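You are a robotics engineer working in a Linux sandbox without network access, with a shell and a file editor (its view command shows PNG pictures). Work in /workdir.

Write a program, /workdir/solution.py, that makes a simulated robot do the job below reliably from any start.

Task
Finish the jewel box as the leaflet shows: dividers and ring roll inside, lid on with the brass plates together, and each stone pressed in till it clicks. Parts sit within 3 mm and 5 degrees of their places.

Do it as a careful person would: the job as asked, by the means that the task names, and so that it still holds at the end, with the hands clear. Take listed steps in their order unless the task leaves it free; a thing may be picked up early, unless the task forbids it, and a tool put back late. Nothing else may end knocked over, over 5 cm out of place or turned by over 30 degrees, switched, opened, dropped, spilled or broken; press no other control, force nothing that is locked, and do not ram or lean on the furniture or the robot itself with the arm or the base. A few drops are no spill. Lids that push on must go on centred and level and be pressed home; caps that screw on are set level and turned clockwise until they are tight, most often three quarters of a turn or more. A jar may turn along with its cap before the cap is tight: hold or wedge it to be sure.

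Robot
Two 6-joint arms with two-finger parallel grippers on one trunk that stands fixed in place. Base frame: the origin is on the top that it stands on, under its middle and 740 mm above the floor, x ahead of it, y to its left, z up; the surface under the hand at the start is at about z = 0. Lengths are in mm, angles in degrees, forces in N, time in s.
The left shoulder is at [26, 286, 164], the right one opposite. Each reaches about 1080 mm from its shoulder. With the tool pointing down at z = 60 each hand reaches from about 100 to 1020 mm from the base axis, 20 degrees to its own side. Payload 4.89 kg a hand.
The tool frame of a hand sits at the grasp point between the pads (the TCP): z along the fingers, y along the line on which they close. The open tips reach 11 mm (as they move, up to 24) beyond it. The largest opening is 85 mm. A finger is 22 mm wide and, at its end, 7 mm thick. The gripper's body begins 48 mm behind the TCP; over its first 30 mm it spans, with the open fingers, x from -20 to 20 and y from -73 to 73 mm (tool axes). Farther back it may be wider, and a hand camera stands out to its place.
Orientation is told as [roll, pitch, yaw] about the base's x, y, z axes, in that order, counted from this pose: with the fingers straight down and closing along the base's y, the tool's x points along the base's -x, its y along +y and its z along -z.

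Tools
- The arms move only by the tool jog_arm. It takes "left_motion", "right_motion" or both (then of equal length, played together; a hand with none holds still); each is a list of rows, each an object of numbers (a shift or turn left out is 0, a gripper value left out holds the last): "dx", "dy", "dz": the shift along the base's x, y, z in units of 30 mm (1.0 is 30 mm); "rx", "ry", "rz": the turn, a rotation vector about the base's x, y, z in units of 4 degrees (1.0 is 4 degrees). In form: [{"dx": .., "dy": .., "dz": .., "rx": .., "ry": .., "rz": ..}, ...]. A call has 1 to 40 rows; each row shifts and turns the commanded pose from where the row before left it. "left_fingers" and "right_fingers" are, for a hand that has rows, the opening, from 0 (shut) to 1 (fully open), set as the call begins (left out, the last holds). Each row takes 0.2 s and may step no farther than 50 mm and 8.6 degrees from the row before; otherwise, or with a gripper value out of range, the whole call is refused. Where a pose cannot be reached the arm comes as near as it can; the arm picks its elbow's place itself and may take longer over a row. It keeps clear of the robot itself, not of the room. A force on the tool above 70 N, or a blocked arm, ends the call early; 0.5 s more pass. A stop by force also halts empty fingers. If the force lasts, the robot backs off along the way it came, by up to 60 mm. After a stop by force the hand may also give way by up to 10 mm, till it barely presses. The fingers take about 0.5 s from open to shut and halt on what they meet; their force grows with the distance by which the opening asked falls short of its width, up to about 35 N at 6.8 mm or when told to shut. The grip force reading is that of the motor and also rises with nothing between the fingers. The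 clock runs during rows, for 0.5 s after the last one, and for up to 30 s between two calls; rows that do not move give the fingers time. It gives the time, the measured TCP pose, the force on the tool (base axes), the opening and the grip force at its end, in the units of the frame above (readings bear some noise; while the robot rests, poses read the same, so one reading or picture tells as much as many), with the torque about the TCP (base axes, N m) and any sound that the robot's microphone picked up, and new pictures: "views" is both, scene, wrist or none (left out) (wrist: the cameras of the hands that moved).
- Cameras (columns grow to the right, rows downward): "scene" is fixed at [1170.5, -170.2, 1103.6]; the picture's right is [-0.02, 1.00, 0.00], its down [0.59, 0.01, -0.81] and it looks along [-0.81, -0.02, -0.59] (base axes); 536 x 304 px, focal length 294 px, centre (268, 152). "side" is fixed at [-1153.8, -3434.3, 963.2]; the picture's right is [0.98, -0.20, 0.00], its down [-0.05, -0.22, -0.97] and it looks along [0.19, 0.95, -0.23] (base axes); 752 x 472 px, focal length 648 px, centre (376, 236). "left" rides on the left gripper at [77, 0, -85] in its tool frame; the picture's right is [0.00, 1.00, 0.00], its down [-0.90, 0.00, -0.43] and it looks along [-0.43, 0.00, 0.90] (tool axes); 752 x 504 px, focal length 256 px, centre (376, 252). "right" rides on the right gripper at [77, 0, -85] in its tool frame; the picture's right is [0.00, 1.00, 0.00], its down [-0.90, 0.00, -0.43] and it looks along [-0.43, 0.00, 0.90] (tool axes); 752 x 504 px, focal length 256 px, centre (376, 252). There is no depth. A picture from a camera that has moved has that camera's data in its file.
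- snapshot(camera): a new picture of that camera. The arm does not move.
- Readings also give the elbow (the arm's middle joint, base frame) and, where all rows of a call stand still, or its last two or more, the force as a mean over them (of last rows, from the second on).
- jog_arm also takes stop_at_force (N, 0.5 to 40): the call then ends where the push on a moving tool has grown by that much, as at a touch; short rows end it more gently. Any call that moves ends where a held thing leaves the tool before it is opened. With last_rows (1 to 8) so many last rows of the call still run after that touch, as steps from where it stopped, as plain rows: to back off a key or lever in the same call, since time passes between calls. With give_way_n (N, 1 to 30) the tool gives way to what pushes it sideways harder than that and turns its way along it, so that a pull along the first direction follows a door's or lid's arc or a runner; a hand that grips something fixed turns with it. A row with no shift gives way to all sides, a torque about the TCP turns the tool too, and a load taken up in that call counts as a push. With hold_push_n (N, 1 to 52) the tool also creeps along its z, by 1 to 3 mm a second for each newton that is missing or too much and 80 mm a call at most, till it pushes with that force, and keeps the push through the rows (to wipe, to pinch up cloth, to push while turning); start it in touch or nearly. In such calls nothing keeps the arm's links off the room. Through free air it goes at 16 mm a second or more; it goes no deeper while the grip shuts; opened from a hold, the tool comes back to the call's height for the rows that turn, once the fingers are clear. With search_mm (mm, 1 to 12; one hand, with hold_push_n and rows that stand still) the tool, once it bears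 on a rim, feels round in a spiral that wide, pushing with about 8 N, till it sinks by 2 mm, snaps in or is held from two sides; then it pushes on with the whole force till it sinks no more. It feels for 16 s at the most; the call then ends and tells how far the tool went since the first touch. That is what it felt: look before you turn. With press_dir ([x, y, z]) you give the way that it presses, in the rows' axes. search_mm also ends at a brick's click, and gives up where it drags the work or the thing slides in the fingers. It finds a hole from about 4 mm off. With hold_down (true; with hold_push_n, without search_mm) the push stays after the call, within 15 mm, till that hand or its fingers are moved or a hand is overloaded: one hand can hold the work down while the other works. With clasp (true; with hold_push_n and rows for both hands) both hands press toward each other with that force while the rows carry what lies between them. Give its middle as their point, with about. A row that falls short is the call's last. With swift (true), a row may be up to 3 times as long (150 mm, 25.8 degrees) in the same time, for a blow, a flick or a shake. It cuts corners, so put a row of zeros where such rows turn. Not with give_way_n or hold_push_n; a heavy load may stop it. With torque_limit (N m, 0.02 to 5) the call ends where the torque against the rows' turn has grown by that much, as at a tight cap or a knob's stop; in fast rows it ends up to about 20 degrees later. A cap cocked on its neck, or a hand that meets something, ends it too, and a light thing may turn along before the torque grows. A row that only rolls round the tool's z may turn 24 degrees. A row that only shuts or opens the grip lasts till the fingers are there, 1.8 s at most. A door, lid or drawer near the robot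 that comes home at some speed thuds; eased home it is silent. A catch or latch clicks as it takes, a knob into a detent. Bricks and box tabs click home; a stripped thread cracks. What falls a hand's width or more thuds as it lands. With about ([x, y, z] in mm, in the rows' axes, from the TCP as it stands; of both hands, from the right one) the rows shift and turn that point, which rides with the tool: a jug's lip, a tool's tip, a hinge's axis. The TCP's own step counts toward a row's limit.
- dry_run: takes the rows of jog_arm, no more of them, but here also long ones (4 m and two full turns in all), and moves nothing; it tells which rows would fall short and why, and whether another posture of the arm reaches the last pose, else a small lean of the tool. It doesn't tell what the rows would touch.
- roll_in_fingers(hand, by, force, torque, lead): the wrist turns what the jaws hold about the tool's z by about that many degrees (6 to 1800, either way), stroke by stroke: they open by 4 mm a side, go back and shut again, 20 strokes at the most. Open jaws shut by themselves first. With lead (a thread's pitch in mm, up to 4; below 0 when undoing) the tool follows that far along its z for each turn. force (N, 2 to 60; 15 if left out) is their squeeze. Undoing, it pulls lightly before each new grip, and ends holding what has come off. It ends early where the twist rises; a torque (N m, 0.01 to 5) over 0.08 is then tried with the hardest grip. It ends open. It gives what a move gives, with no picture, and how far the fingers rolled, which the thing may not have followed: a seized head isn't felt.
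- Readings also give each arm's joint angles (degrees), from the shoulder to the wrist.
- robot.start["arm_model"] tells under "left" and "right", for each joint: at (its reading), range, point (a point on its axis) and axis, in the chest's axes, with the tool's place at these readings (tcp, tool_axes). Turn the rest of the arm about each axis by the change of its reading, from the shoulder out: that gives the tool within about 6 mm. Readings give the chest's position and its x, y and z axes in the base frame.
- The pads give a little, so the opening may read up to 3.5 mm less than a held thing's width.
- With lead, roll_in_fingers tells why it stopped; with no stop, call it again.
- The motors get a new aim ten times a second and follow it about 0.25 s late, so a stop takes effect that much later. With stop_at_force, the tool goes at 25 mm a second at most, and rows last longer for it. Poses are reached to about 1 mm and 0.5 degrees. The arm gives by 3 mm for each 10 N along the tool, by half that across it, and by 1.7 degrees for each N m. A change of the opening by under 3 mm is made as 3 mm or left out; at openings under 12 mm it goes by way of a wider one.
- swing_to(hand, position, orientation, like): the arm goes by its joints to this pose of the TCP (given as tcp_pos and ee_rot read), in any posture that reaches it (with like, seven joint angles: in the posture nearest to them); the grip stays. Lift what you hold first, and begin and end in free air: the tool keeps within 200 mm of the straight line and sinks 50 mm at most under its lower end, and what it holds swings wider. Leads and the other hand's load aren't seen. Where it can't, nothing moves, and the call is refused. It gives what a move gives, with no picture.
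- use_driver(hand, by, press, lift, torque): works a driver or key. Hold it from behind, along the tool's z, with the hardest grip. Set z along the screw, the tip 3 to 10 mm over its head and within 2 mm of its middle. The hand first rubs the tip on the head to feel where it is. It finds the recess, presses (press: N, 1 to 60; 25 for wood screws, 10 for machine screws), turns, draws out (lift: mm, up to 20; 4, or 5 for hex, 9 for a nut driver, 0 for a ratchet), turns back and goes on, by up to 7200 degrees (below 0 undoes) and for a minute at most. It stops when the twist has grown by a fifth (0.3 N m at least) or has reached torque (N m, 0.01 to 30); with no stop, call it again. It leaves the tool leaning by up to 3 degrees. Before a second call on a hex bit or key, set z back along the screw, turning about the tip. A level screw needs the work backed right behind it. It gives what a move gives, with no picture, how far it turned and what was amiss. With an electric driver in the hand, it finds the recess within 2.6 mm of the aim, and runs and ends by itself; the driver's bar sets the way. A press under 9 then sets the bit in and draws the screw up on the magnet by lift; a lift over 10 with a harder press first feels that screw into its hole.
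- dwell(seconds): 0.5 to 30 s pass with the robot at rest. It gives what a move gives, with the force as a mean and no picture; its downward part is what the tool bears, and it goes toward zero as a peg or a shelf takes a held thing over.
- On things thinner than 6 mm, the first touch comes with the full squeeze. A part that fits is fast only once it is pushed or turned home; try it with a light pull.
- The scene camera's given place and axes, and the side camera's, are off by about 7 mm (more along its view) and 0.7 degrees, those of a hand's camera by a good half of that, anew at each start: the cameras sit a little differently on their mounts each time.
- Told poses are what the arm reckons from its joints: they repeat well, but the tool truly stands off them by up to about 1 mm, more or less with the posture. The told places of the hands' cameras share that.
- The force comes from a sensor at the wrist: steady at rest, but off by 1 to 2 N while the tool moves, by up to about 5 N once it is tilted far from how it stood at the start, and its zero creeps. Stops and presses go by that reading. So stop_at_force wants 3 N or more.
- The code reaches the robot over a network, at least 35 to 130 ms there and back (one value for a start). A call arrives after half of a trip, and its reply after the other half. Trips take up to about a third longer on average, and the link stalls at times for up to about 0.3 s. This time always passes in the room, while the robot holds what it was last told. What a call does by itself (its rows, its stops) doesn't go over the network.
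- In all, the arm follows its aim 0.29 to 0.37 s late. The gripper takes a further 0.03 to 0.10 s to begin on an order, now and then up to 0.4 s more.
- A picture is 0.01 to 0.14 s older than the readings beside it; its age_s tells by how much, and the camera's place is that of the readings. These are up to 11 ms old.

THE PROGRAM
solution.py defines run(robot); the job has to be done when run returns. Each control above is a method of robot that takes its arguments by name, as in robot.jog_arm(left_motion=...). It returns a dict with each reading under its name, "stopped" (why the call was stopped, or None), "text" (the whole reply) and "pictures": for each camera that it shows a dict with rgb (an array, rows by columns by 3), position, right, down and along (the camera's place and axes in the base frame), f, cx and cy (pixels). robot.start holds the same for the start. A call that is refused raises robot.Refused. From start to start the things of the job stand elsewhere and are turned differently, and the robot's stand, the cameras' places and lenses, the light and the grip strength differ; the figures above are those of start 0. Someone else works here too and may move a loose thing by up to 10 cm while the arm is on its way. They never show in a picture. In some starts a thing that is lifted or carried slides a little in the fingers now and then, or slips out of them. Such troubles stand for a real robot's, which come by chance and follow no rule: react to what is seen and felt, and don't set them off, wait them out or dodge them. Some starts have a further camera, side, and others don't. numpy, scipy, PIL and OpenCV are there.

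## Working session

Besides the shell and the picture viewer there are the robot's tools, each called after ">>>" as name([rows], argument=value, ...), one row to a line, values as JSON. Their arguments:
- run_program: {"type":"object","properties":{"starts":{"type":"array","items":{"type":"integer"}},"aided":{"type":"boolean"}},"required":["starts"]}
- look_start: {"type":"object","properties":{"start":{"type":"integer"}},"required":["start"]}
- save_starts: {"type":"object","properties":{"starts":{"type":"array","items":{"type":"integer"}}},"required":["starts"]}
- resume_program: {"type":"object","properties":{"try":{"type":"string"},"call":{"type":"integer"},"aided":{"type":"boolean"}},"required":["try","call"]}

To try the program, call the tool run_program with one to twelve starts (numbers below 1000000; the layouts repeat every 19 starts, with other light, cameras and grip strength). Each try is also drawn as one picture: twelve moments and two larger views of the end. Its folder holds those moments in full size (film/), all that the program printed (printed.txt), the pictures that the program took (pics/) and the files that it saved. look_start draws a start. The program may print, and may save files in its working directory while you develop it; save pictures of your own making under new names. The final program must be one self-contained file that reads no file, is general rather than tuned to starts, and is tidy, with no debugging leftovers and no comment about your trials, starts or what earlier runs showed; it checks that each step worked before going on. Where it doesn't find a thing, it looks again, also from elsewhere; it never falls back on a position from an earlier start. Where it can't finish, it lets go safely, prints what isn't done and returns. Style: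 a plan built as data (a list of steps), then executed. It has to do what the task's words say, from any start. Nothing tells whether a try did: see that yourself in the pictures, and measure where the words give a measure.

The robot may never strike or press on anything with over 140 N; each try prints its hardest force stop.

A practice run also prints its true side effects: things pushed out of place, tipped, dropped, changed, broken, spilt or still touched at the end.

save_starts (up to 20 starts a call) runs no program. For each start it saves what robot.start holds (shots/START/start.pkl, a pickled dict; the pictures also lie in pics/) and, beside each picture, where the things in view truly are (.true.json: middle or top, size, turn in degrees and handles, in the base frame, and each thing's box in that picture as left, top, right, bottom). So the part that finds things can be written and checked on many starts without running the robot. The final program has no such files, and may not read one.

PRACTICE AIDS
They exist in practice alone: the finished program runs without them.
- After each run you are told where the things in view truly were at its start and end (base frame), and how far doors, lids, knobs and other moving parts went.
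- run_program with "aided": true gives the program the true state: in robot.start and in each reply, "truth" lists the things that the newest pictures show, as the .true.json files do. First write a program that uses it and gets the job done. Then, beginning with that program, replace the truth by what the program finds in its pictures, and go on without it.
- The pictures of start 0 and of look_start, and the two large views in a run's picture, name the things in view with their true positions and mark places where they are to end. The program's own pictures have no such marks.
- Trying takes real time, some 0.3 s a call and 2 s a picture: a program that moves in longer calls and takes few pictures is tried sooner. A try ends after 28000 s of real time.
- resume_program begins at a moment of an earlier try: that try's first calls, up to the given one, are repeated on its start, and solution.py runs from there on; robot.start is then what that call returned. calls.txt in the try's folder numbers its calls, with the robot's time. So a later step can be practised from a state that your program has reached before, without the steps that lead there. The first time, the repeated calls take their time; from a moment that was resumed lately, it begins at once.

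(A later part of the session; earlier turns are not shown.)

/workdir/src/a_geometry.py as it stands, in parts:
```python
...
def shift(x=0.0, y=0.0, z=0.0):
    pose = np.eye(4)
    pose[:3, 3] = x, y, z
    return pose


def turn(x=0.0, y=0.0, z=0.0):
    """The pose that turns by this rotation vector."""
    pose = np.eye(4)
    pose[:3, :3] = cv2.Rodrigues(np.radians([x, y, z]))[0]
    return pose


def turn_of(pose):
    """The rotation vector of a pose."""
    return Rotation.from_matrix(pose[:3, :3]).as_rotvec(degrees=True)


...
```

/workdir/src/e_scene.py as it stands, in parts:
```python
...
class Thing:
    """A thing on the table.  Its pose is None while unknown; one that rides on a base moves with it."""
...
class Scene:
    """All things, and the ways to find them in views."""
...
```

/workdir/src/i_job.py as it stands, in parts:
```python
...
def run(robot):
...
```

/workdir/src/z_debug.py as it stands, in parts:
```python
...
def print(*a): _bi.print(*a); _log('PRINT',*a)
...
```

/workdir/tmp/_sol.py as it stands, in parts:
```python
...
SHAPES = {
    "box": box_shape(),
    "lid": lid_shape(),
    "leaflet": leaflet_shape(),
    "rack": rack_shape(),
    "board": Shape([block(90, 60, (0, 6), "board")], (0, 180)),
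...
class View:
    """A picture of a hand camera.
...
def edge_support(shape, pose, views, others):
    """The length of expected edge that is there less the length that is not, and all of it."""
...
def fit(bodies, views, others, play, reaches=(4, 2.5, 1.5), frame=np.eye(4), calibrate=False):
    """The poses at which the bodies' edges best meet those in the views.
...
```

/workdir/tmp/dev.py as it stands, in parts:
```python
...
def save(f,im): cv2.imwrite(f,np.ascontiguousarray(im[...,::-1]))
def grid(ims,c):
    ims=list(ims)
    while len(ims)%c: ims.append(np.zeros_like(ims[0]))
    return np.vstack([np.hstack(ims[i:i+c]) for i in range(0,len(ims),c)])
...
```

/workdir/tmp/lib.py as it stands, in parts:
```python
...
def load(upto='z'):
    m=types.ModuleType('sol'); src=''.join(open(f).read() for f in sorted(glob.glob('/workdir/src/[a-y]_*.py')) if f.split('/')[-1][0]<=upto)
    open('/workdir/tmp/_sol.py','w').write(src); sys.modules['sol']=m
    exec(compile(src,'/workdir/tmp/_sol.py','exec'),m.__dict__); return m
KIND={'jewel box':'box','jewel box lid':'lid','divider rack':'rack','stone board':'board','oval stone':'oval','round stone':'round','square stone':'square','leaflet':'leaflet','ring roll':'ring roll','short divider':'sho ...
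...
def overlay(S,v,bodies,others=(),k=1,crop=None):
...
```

```bash
cd /workdir && head -70 runs/009_start0/log.txt | cut -c1-230; tail -2 runs/009_start0/log.txt
```

```text
[14 p4 t23] settle box v4 [8.00000e-01 5.88182e+03] [360.2, 86.9, 25.3] y20.1 T0.1 ERR [-4.8, -0.1, 4.3] y-179.9 trueT0
[14 p4 t23] settle lid v4 [5.60000e-01 1.34743e+03] [429.6, -199.2, 25.9] y-91.6 T0.0 ERR [-5.4, -0.2, 2.9] y0.4 trueT0
[14 p4 t23] settle board v4 [0.66  inf] [268.7, -191.2, 3.5] y90.1 T0.1 ERR [-4.3, -1.2, 0.5] y0.1 trueT0
[14 p4 t23] settle rack v4 [0.86  inf] [417.7, 308.3, 8.5] y74.9 T0.1 ERR [-1.3, 1.3, 2.5] y0.9 trueT0
[14 p4 t23] find_in_rack long divider v4 True [442.8, 300.6, 19.2] y-105.4 T0.2 ERR [-1.2, 0.6, 2.2] y0.6 trueT0
[14 p4 t23] find_in_rack short divider v4 True [392.5, 314.5, 19.0] y74.8 T0.1 ERR [-1.5, 0.5, 2.0] y0.8 trueT0
[17 p5 t33] find lid v1 True [434.2, -204.0, 23.0] y-90.4 T0.0 ERR [-0.8, -5.0, 0.0] y1.6 trueT0
[17 p5 t33] find square v1 True [167.5, -110.3, 7.0] y63.3 T0.0 ERR [-8.5, -1.3, 0.0] y13.3 trueT0
[17 p5 t33] find square v1 False None
[20 p6 t39] find square v1 True [326.4, -42.3, 7.0] y0.1 T0.0 ERR [-4.6, -8.3, 0.0] y-3.9 trueT0
[23 p7 t44] find square v1 True [332.9, -40.1, 7.0] y1.8 T0.0 ERR [1.9, -6.1, 0.0] y-2.2 trueT0
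[26 p8 t50] find square v1 True [326.1, -40.3, 9.5] y-81.4 T90.0 ERR [-4.9, -6.3, 2.5] y4.6 trueT0
[26 p8 t50] settle box v8 [  0.75 577.53] [363.4, 83.5, 25.1] y-159.8 T0.1 ERR [-1.6, -3.5, 4.1] y0.2 trueT0
[26 p8 t50] calibrate left [-0.22  2.09 -1.2  -0.2  -0.16 -0.18  0.92] [363.4, 83.5, 25.1] y-159.8 T0.1 ERR [-1.6, -3.5, 4.1] y0.2 trueT0
[26 p8 t50] settle lid v4 [5.90000e-01 1.65033e+03] [433.0, -202.4, 26.7] y-91.6 T0.1 ERR [-2.0, -3.4, 3.7] y0.4 trueT0
[26 p8 t50] settle board v4 [0.66  inf] [271.9, -194.9, 3.9] y90.2 T0.0 ERR [-1.1, -4.9, 0.9] y0.2 trueT0
[26 p8 t50] settle rack v4 [0.76  inf] [418.9, 304.6, 7.4] y74.4 T0.0 ERR [-0.1, -2.4, 1.4] y0.4 trueT0
[29 p9 t82] find box v1 True [354.7, 74.8, 21.0] y21.1 T0.0 ERR [-10.3, -12.2, 0.0] y-178.9 trueT0
[29 p9 t82] refit rack 0.63 [415.7, 304.9, 8.9] y74.2 T0.0 ERR [-3.3, -2.1, 2.9] y0.2 trueT0
[29 p9 t82] find_in_rack short divider v1 True [390.8, 311.6, 19.4] y74.3 T0.3 ERR [-3.2, -2.4, 2.4] y0.3 trueT0
[30 p9 t82] choose_move short divider left cost 6 final True open 24 tooltilt 0
[32 p10 t101] refit short divider 0.7 [390.8, 311.6, 19.8] y74.3 T0.3 ERR [-3.2, -2.4, 2.8] y0.3 trueT0
[36 p10 t108]    jog {'stop_at_force': 8} [391.6, 311.9, 44.7] F [-0.2, 0.3, 0.2] w 23.7  
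[42 p11 t115] check_hold short divider d [ 0.3  0.2 -1.1] [ 0.  -2.2  0. ] w6.1 held: [390.7, 312.1, 38.5] y74.2 T0.4 ERR [-0.3, -2.9, 3.5] y0.2 trueT1
[45 p12 t122] find oval v1 True [146.2, -12.2, 8.0] y32.6 T0.0 ERR [-12.8, -4.2, 0.0] y-3.4 trueT0
[45 p12 t122] find square v1 True [162.7, -119.6, 7.0] y53.7 T0.0 ERR [-13.3, -10.6, 0.0] y3.7 trueT0
[45 p12 t122] check_hold short divider d [ 0.3  0.  -1.8] [ 0.  -0.5 -0. ] w6.1 held: [383.6, 91.7, 72.2] y-69.8 T0.3 ERR [-1.4, 2.7, 3.2] y0.2 trueT1
[45 p12 t122] refit box 0.53 [363.3, 82.2, 26.0] y-159.7 T0.2 ERR [-1.7, -4.8, 5.0] y0.3 trueT0
[49 p12 t128]    jog {'stop_at_force': 6} [384.6, 89.7, 80.9] F [0.3, 0.7, 0.8] w 6.1 stopped in row 5 (left hand): the force on the tool changed by as much as was asked; the commanded pose now li 
[49 p12 t128] PRINT short divider: the short divider does not go in
[53 p12 t148]    jog {'stop_at_force': 4} [310.2, 199.6, 39.1] F [-0.5, 0.7, -0.5] w 6.1 stopped in row 11 (left hand): the force on the tool changed by as much as was asked; the commanded pose now l 
[58 p13 t180] find short divider v1 True [307.6, 197.5, 12.5] y110.2 T0.0 ERR [-3.4, 0.5, -0.5] y0.2 trueT0
[58 p13 t180] settle short divider v1 [ 0.79 95.45] [309.5, 192.3, 12.6] y110.3 T180.0 ERR [-1.5, -4.7, -0.4] y0.3 trueT0
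[61 p14 t183] find box v1 True [367.9, 79.6, 21.0] y17.2 T0.0 ERR [2.9, -7.4, 0.0] y177.2 trueT0
[61 p14 t183] settle short divider v2 [  0.81 396.47] [309.0, 193.8, 14.3] y110.2 T0.0 ERR [-2.0, -3.2, 1.3] y0.2 trueT0
[62 p14 t183] choose_move short divider left cost 0 final True open 24 tooltilt 0
[64 p15 t202] refit short divider 0.73 [309.1, 193.6, 14.6] y110.3 T0.0 ERR [-1.9, -3.4, 1.6] y0.3 trueT0
[68 p15 t209]    jog {'stop_at_force': 8} [309.5, 193.2, 37.9] F [-0.3, 0.7, -0.3] w 24.0  
[74 p16 t216] check_hold short divider d [-0.2 -0.1  0.1] [-0.   2.5 -0.1] w6.1 held: [308.5, 193.7, 32.7] y110.4 T0.2 ERR [1.5, -2.3, 2.7] y0.4 trueT1
[77 p17 t220] check_hold short divider d [-0.3  0.1  1. ] [0.  1.9 0.1] w6.1 held: [384.5, 90.1, 73.2] y110.4 T0.3 ERR [1.5, -1.9, 2.2] y0.4 trueT1
[77 p17 t220] refit box 0.53 [363.6, 82.2, 26.0] y-159.7 T0.3 ERR [-1.4, -4.8, 5.0] y0.3 trueT0
[81 p17 t226]    jog {'stop_at_force': 6} [384.2, 90.6, 79.2] F [-0.3, 0.6, 0.4] w 6.1 stopped in row 6 (left hand): the force on the tool changed by as much as was asked; the commanded pose now li 
[81 p17 t226] PRINT short divider: the short divider does not go in
[85 p17 t245]    jog {'stop_at_force': 4} [309.9, 200.6, 38.4] F [0.2, 0.5, 0.9] w 6.1 stopped in row 11 (left hand): the force on the tool changed by as much as was asked; the commanded pose now l 
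[90 p18 t277] find short divider v1 True [305.2, 203.0, 12.5] y110.4 T0.0 ERR [-3.8, -0.0, -0.5] y0.4 trueT0
[90 p18 t277] settle short divider v1 [ 0.82 58.48] [306.2, 200.4, 12.6] y110.5 T0.0 ERR [-2.8, -2.6, -0.4] y0.5 trueT0
[93 p19 t281] find box v1 True [370.3, 79.7, 21.0] y19.5 T0.0 ERR [5.3, -7.3, 0.0] y179.5 trueT0
[93 p19 t281] settle short divider v2 [  0.82 373.49] [306.7, 199.1, 14.0] y110.4 T0.0 ERR [-2.3, -3.9, 1.0] y0.4 trueT0
[94 p19 t281] choose_move short divider left cost 1 final True open 24 tooltilt 0
[96 p20 t300] refit short divider 0.67 [306.9, 199.2, 14.3] y110.4 T0.0 ERR [-2.1, -3.8, 1.3] y0.4 trueT0
[100 p20 t307]    jog {'stop_at_force': 8} [307.3, 198.3, 38.1] F [-0.3, 0.2, 0.1] w 24.0  
[106 p21 t314] check_hold short divider d [-0.6 -0.1 -0.6] [-0.  3. -0.] w6.1 held: [306.2, 199.4, 33.3] y110.2 T0.2 ERR [1.2, -1.6, 2.3] y0.2 trueT1
[109 p22 t318] check_hold short divider d [-0.8 -0.   0.2] [-0.   2.3 -0. ] w6.1 held: [384.5, 89.7, 72.7] y110.2 T0.6 ERR [1.5, -1.3, 2.7] y0.2 trueT2
[109 p22 t318] refit box 0.54 [363.7, 82.3, 26.0] y-159.7 T0.4 ERR [-1.3, -4.7, 5.0] y0.3 trueT0
[113 p22 t324]    jog {'stop_at_force': 6} [384.6, 89.1, 79.2] F [0.3, 0.1, 0.1] w 6.1 stopped in row 7 (left hand): the force on the tool changed by as much as was asked; the commanded pose now li 
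[113 p22 t324] PRINT short divider: the short divider does not go in
[117 p22 t344]    jog {'stop_at_force': 4} [310.3, 199.8, 39.4] F [-0.2, 0.9, 0.9] w 6.1 stopped in row 11 (left hand): the force on the tool changed by as much as was asked; the commanded pose now l 
[122 p23 t376] find short divider v1 True [306.1, 202.0, 12.5] y110.3 T0.0 ERR [-2.9, -0.0, -0.5] y0.3 trueT0
[122 p23 t376] settle short divider v1 [ 0.8  49.95] [306.7, 200.2, 12.6] y110.3 T0.0 ERR [-2.3, -1.8, -0.4] y0.3 trueT0
[125 p24 t380] find box v1 True [371.4, 80.4, 21.0] y18.6 T0.0 ERR [6.4, -6.6, 0.0] y178.6 trueT0
[125 p24 t380] settle short divider v2 [  0.81 363.07] [307.2, 198.9, 13.8] y110.2 T0.0 ERR [-1.8, -3.1, 0.8] y0.2 trueT0
[126 p24 t380] choose_move short divider left cost 1 final True open 24 tooltilt 0
[128 p25 t399] refit short divider 0.69 [307.4, 198.9, 14.0] y110.2 T0.0 ERR [-1.6, -3.1, 1.0] y0.2 trueT0
[132 p25 t406]    jog {'stop_at_force': 8} [307.7, 198.3, 38.7] F [0.2, 0.5, 0.5] w 24.3  
[138 p26 t413] check_hold short divider d [-1.  -0.   0.5] [-0.   1.1 -0. ] w6.1 held: [307.3, 199.5, 31.7] y110.2 T0.5 ERR [1.3, -1.5, 1.7] y0.2 trueT2
[141 p27 t417] check_hold short divider d [ 0.1 -0.   1. ] [-0.  -0.4  0. ] w6.1 held: [384.5, 89.9, 73.2] y110.1 T0.1 ERR [1.5, -2.1, 1.2] y0.1 trueT1
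[141 p27 t417] refit box 0.55 [363.7, 82.0, 26.0] y-159.8 T0.4 ERR [-1.3, -5.0, 5.0] y0.2 trueT0
[145 p27 t423]    jog {'stop_at_force': 6} [384.4, 89.7, 80.0] F [-0.4, 0.2, 1.2] w 6.1 stopped in row 6 (left hand): the force on the tool changed by as much as was asked; the commanded pose now li 
[145 p27 t423] PRINT short divider: the short divider does not go in
[149 p27 t443]    jog {'stop_at_force': 4} [310.3, 200.0, 38.4] F [-0.5, 0.4, 0.3] w 6.1 stopped in row 11 (left hand): the force on the tool changed by as much as was asked; the commanded pose now l 
[343 p57 t1037] PRINT Not done: short divider, long divider, ring roll, lid, oval, oval, round, round, square, square
[344 p57 t1042] END cpu 582 wall 1431
```

View /workdir/runs/009_start0/film.png

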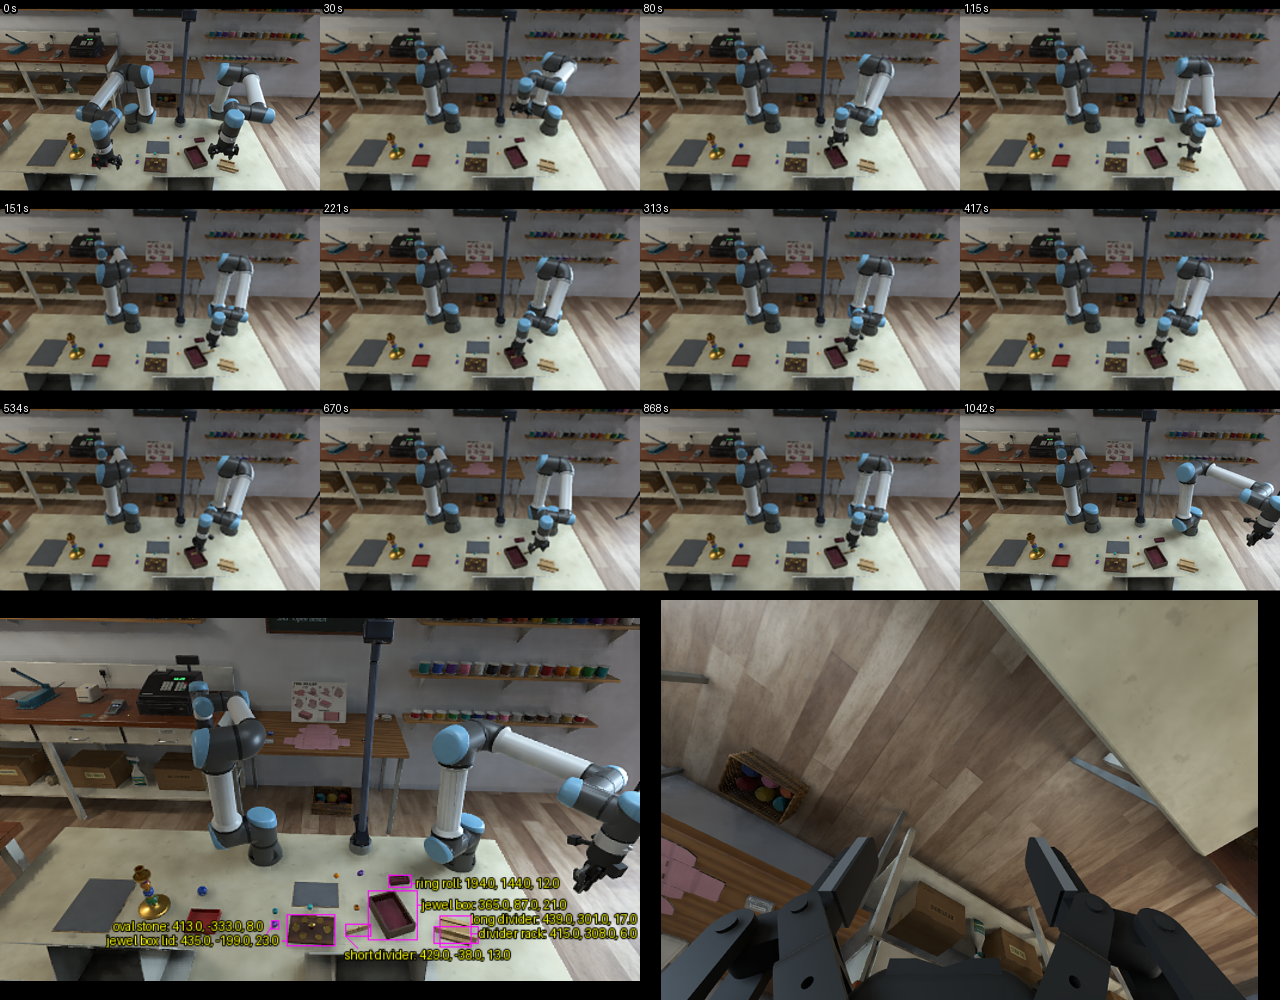

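```bash
cd /workdir/tmp && cat >> lib.py <<'EOF'
class Rec:
    """pictures of a dev run: r.view(no) with that time's lens, r.truth[no], r.state[no]"""
    def __init__(s,S,run):
        d=glob.glob(f'/workdir/runs/{run}*')[0] if isinstance(run,str) else glob.glob(f'/workdir/runs/{run[0]:03d}_start{run[1]}')[0]
        s.S=S; s.start,s.rec=pickle.load(open(d+'/rec.pkl','rb')); s.pics={r['no']:r for n,kw,r in s.rec if isinstance(r,dict) and 'no' in r}
        s.truth={k:r.get('truth',[]) for k,r in s.pics.items()}; s.state={k:r['state'] for k,r in s.pics.items()}
    def view(s,no,lens=None):
        r=s.pics[no]; (side,p),=r['pictures'].items(); p=dict(p,rgb=cv2.imdecode(p['rgb'],1))
        return s.S.View(p,r['state']['lens'][side].copy() if lens is None else lens,float(np.clip(r[side+'_width'],0,85)))
    def scene(s,no):
        st=s.state[no]; th=[s.S.Thing(k) for k,_,_ in st['things']]
        for t,(k,p,b) in zip(th,st['things']): t.own_pose=p; t.base=None if b is None else th[b]
        return s.S.Scene(th)
    def true(s,no,kind):
        S=s.S; out=[]
        for t in s.truth[no]:
            if KIND.get(t['name'])==kind:
                out.append(S.shift(*t['centre'])@S.turn(z=t['yaw'])@S.shift(*-S.SHAPES[kind].centre))
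        return out
EOF
cat > t_cal.py <<'EOF'
from lib import *
np.set_printoptions(suppress=True,precision=2,linewidth=200)
S=load(); r=Rec(S,'009')
lens=np.zeros(7); vs=[r.view(k,lens) for k in range(1,9)]
box=S.SHAPES['box']; lid=S.SHAPES['lid']; pb=r.true(5,'box')[0]; pl=r.true(2,'lid')[0]
print(box.centre,lid.centre,pb[:3,3],pl[:3,3])
ps=S.fit([(box,pb),(lid,pl)],vs,[],(.3,.3,.01,.01,.01,.3),(9,6,4,2.5,1.5),calibrate=True); print(lens)
ps=S.fit([(box,pb),(lid,pl)],vs,[],(.3,.3,.01,.01,.01,.3),(9,6,4,2.5,1.5),calibrate=True); print(lens)
save(grid([overlay(S,v,[(box,ps[0]),(lid,ps[1])]) for v in vs[4:]],2),'a.png')
EOF
OMP_NUM_THREADS=1 python t_cal.py; cat dev.py
```

```text
import pickle,glob,numpy as np,cv2
from scipy.spatial.transform import Rotation as Rot
T=pickle.load(open('/workdir/tmp/truth.pkl','rb'))
def shots(s): return pickle.load(open(glob.glob(f'/workdir/runs/00[34]_start{s}')[0]+'/shots.pkl','rb'))
def proj(p,P):
    d=np.asarray(P,float)-p['position']; z=d@p['along']
    return np.stack([p['cx']+p['f']*(d@p['right'])/z,p['cy']+p['f']*(d@p['down'])/z],-1)
def rect(p,o,ex,ey,w,h,k):
    u,v=np.meshgrid(np.arange(int(w*k))/k,np.arange(int(h*k))/k)
    uv=proj(p,np.asarray(o)+u[...,None]*np.asarray(ex)+v[...,None]*np.asarray(ey)).astype(np.float32)-0.5
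    return cv2.remap(p['rgb'],uv[...,0],uv[...,1],cv2.INTER_CUBIC)
def save(f,im): cv2.imwrite(f,np.ascontiguousarray(im[...,::-1]))
def grid(ims,c):
    ims=list(ims)
    while len(ims)%c: ims.append(np.zeros_like(ims[0]))
    return np.vstack([np.hstack(ims[i:i+c]) for i in range(0,len(ims),c)])
def Rz(a): return Rot.from_euler('z',a,degrees=True).as_matrix()Traceback (most recent call last):
  File "/workdir/tmp/t_cal.py", line 4, in <module>
    lens=np.zeros(7); vs=[r.view(k,lens) for k in range(1,9)]
                          ~~~~~~^^^^^^^^
  File "/workdir/tmp/lib.py", line 38, in view
    return s.S.View(p,r['state']['lens'][side].copy() if lens is None else lens,float(np.clip(r[side+'_width'],0,85)))
                                                                                              ~^^^^^^^^^^^^^^^
KeyError: 'left_width'
```

```bash
cd /workdir/tmp && sed -i "s/float(np.clip(r\[side+'_width'\],0,85))/r['state']['opening']/" lib.py && OMP_NUM_THREADS=1 python t_cal.py; python -c "
from lib import *
S=load(); r=Rec(S,'009'); print(r.pics[5].keys(), r.pics[5]['text'][:400])"
```

```text
[ 0.  -0.3 21. ] [ 0.  -0.3 23. ] [365.1   86.72   0.  ] [ 435.3  -199.01    0.  ]
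[ 2.8  -5.26 -1.34 -1.03 -0.07 -0.11  1.76]
[ 2.96 -5.59 -1.37 -1.05 -0.08 -0.1   1.74]
dict_keys(['stopped', 'text', 'taken', 'truth', 'pictures', 'state', 'no']) takenTraceback (most recent call last):
  File "/workdir/tmp/t_cal.py", line 9, in <module>
    save(grid([overlay(S,v,[(box,ps[0]),(lid,ps[1])]) for v in vs[4:]],2),'a.png')
    ~~~~^^^^^^^^^^^^^^^^^^^^^^^^^^^^^^^^^^^^^^^^^^^^^^^^^^^^^^^^^^^^^^^^^^^^^^^^^^
  File "/workdir/tmp/dev.py", line 12, in save
    def save(f,im): cv2.imwrite(f,np.ascontiguousarray(im[...,::-1]))
                                                       ~~^^^^^^^^^^
TypeError: string indices must be integers, not 'tuple'
```

```bash
cd /workdir/tmp && sed -i "s/^save(.*/save('a.png',grid([overlay(S,v,[(box,ps[0]),(lid,ps[1])]) for v in vs[4:]],2))/" t_cal.py && OMP_NUM_THREADS=1 python t_cal.py; python -c "
import pickle,numpy as np
np.set_printoptions(suppress=True,precision=2,linewidth=200)
c=pickle.load(open('cal_survey.pkl','rb')); print(type(c)); 
for k in c: print(k,c[k] if isinstance(c,dict) else '')
" | head -50
```

```text
[ 0.  -0.3 21. ] [ 0.  -0.3 23. ] [365.1   86.72   0.  ] [ 435.3  -199.01    0.  ]
[ 2.8  -5.26 -1.34 -1.03 -0.07 -0.11  1.76]
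[ 2.96 -5.59 -1.37 -1.05 -0.08 -0.1   1.74]
<class 'dict'>
(0, 'left') [ 3.08  3.8   5.35  0.17 -0.09 -0.24]
(0, 'right') [ 5.88  1.95  2.34  0.17 -0.09 -0.37]
(1, 'left') [ 0.34  3.96  3.99  0.09  0.   -0.19]
(1, 'right') [ 0.63  4.38 -1.3   0.15 -0.54  0.12]
(2, 'left') [ 0.46  5.64 -5.37  0.31  0.03 -0.12]
(2, 'right') [ 1.37 -1.81 -4.85 -0.23  0.24 -0.56]
(3, 'left') [ 7.2   0.24  3.11  0.13 -0.53 -0.33]
(3, 'right') [ 0.26  5.05 -1.47  0.94 -0.46  0.02]
(4, 'left') [ 3.11  1.48  8.7   0.57 -0.49 -0.2 ]
(4, 'right') [ 2.37  1.06 -6.64  0.16 -0.14 -0.52]
(5, 'left') [ 1.93  1.48  3.24 -0.37 -0.32 -0.19]
(5, 'right') [ 2.21 -2.24 -0.52 -0.27  0.16  0.41]
(6, 'left') [ 2.5   1.64 -4.84  0.02  0.04 -0.01]
(6, 'right') [-2.69 -4.28  6.04  0.13 -0.28 -0.26]
(7, 'left') [ 0.52  2.01  4.05 -0.   -0.08 -0.  ]
(7, 'right') [ 4.54  1.97 -0.4  -0.13  0.13 -0.34]
(8, 'left') [-0.65  3.3  -7.58 -0.49 -0.19 -0.06]
(8, 'right') [ 5.68  3.94 -3.6   0.59 -0.74 -0.04]
(9, 'left') [ 1.55 -6.45  1.08 -0.49  0.2  -0.1 ]
(9, 'right') [ 1.23  0.34 -2.9  -0.24 -0.03  0.12]
(10, 'left') [ 3.89 -5.05 -8.66 -0.64 -0.26  0.  ]
(10, 'right') [-2.79 -0.79 -0.35 -0.29 -0.2   0.32]
(11, 'left') [ 3.83 -1.36 -2.96  0.04 -0.15 -0.3 ]
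(11, 'right') [-4.92 -4.57 -4.21 -0.    0.07  0.2 ]
(12, 'left') [-2.43  0.73  2.46  0.35  0.11  0.06]
(12, 'right') [ 0.85  0.1   0.42 -0.06  0.07  0.08]
(13, 'left') [-0.7  -0.35  4.85 -0.25 -0.41  0.14]
(13, 'right') [-0.13  0.44 -6.84 -0.12  0.58 -0.35]
(14, 'left') [ 1.56  0.62 -4.92  0.03 -0.02  0.46]
(14, 'right') [ 0.99 -0.4  -1.47 -0.17 -0.05 -0.02]
(15, 'left') [ 4.76 -2.13 -3.91 -0.51  0.25 -0.03]
(15, 'right') [ 1.72 -0.73 -4.18 -0.73 -0.86 -0.46]
(16, 'left') [-1.06 -1.77  4.34 -0.16  0.24  0.56]
(16, 'right') [ 5.32  0.08 -6.93 -0.06 -0.64  0.16]
(17, 'left') [-2.62 -0.03 -3.16 -0.27  0.97  0.2 ]
(17, 'right') [ 4.63  0.7   6.13  0.48 -0.18 -0.38]
(18, 'left') [-0.08  0.75 -1.81 -0.2   0.43 -0.01]
(18, 'right') [ 0.45 -0.15  0.68  0.16 -0.02 -0.33]
```

View /workdir/tmp/a.png

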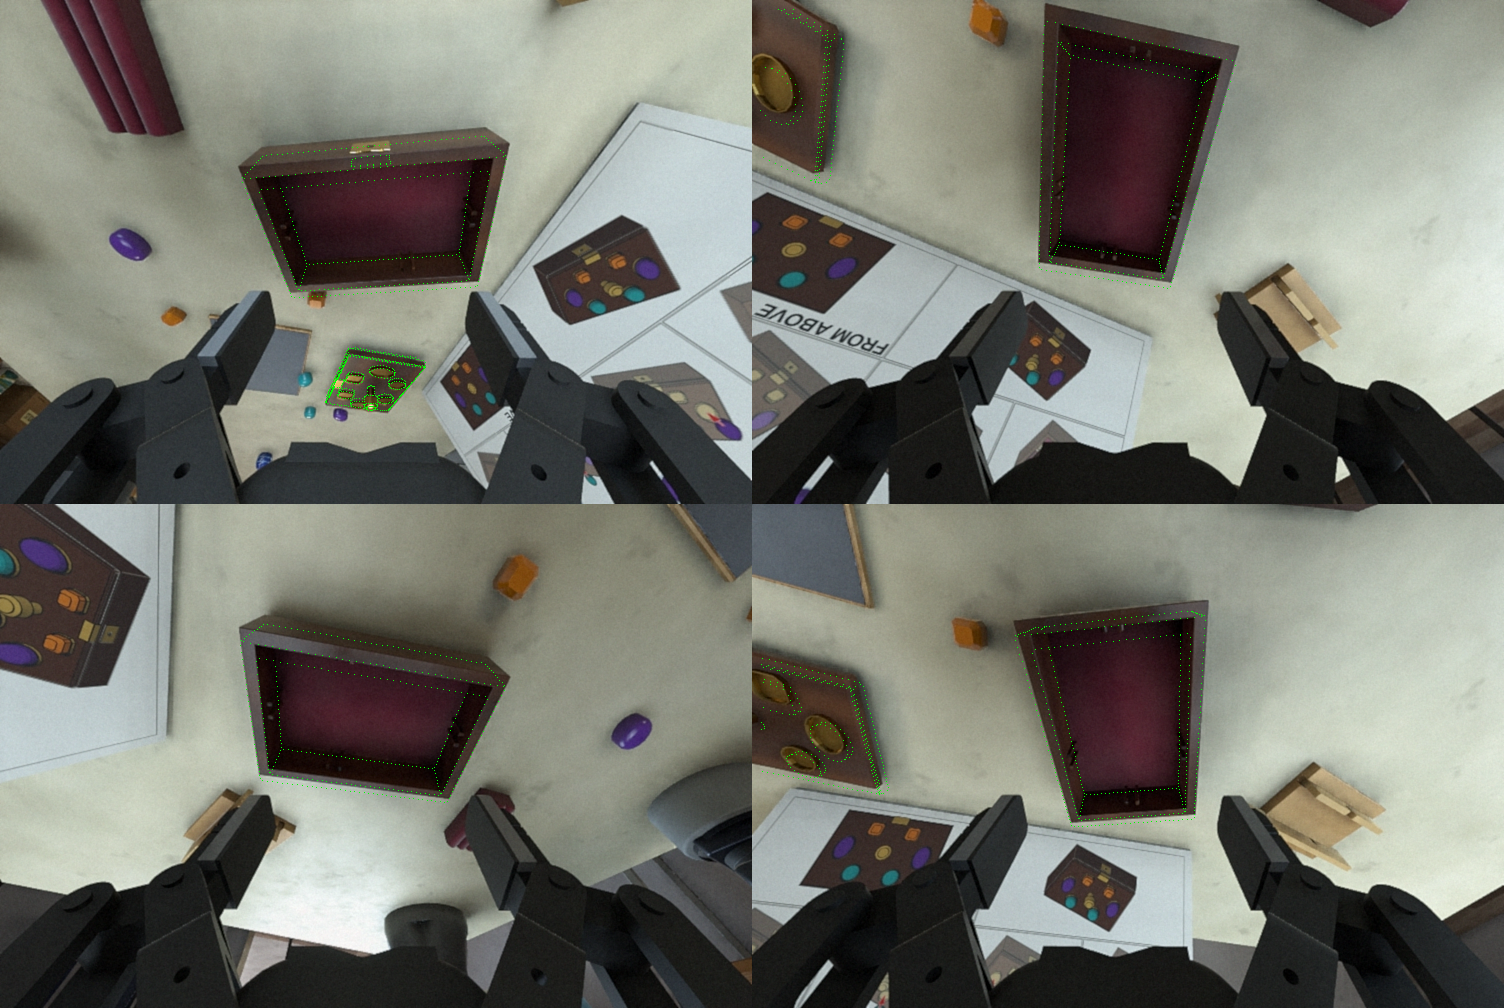

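```bash
cd /workdir/tmp && cat > t_cal.py <<'EOF'
from lib import *
np.set_printoptions(suppress=True,precision=2,linewidth=200)
S=load(); r=Rec(S,'009')
lens=np.array([3.08,3.8,5.35,.17,-.09,-.24,0]); vs=[r.view(k,lens) for k in range(1,9)]
box=S.SHAPES['box']; lid=S.SHAPES['lid']; pb=r.true(5,'box')[0]; pl=r.true(2,'lid')[0]
for i in range(3):
    ps=S.fit([(box,pb),(lid,pl)],vs,[],S.LEVEL,(9,6,4,2.5,1.5),calibrate=True); print(lens,ps[0][:3,3]-pb[:3,3],ps[1][:3,3]-pl[:3,3])
for v in vs:
    p=S.fit([(box,ps[0])],[v],[],S.FREE,(6,4,2.5,1.5))[0]; print((p-ps[0])[:3,3],S.turn_of(p@np.linalg.inv(ps[0])),np.round(S.edge_support(box,ps[0],[v],[])))
save('a.png',grid([overlay(S,v,[(box,ps[0]),(lid,ps[1])]) for v in vs[4:]],2))
EOF
OMP_NUM_THREADS=1 python t_cal.py
```

```text
[ 2.71  4.09  6.04  0.22 -0.1  -0.2  -0.  ] [-0.32  0.44  0.  ] [-0.77 -0.09 -0.  ]
[ 2.71  4.09  6.04  0.22 -0.1  -0.2  -0.  ] [-0.32  0.44  0.  ] [-0.76 -0.08 -0.  ]
[ 2.71  4.09  6.04  0.22 -0.1  -0.2  -0.  ] [-0.32  0.44  0.  ] [-0.77 -0.09 -0.  ]
[ 0.01 -1.28 -1.6 ] [-0.02  0.41 -0.12] [ 480. 1128.]
[-0.74  2.31 -2.8 ] [0.35 0.08 0.13] [271. 985.]
[ 1.14  2.54 -3.19] [ 0.38 -0.11 -0.13] [ 520. 1041.]
[ 1.94 -1.14 -2.78] [-0.83 -1.28 -0.07] [362. 992.]
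[ 0.23 -0.31 -0.43] [-0.2   0.19 -0.03] [ 874. 2198.]
[ 0.05 -0.23 -0.04] [-0.28 -0.33  0.01] [ 915. 2248.]
[0.02 0.01 0.2 ] [-0.16  0.12  0.09] [ 836. 2090.]
[ 0.21 -0.08 -0.17] [-0.23 -0.38  0.05] [ 881. 2131.]
```

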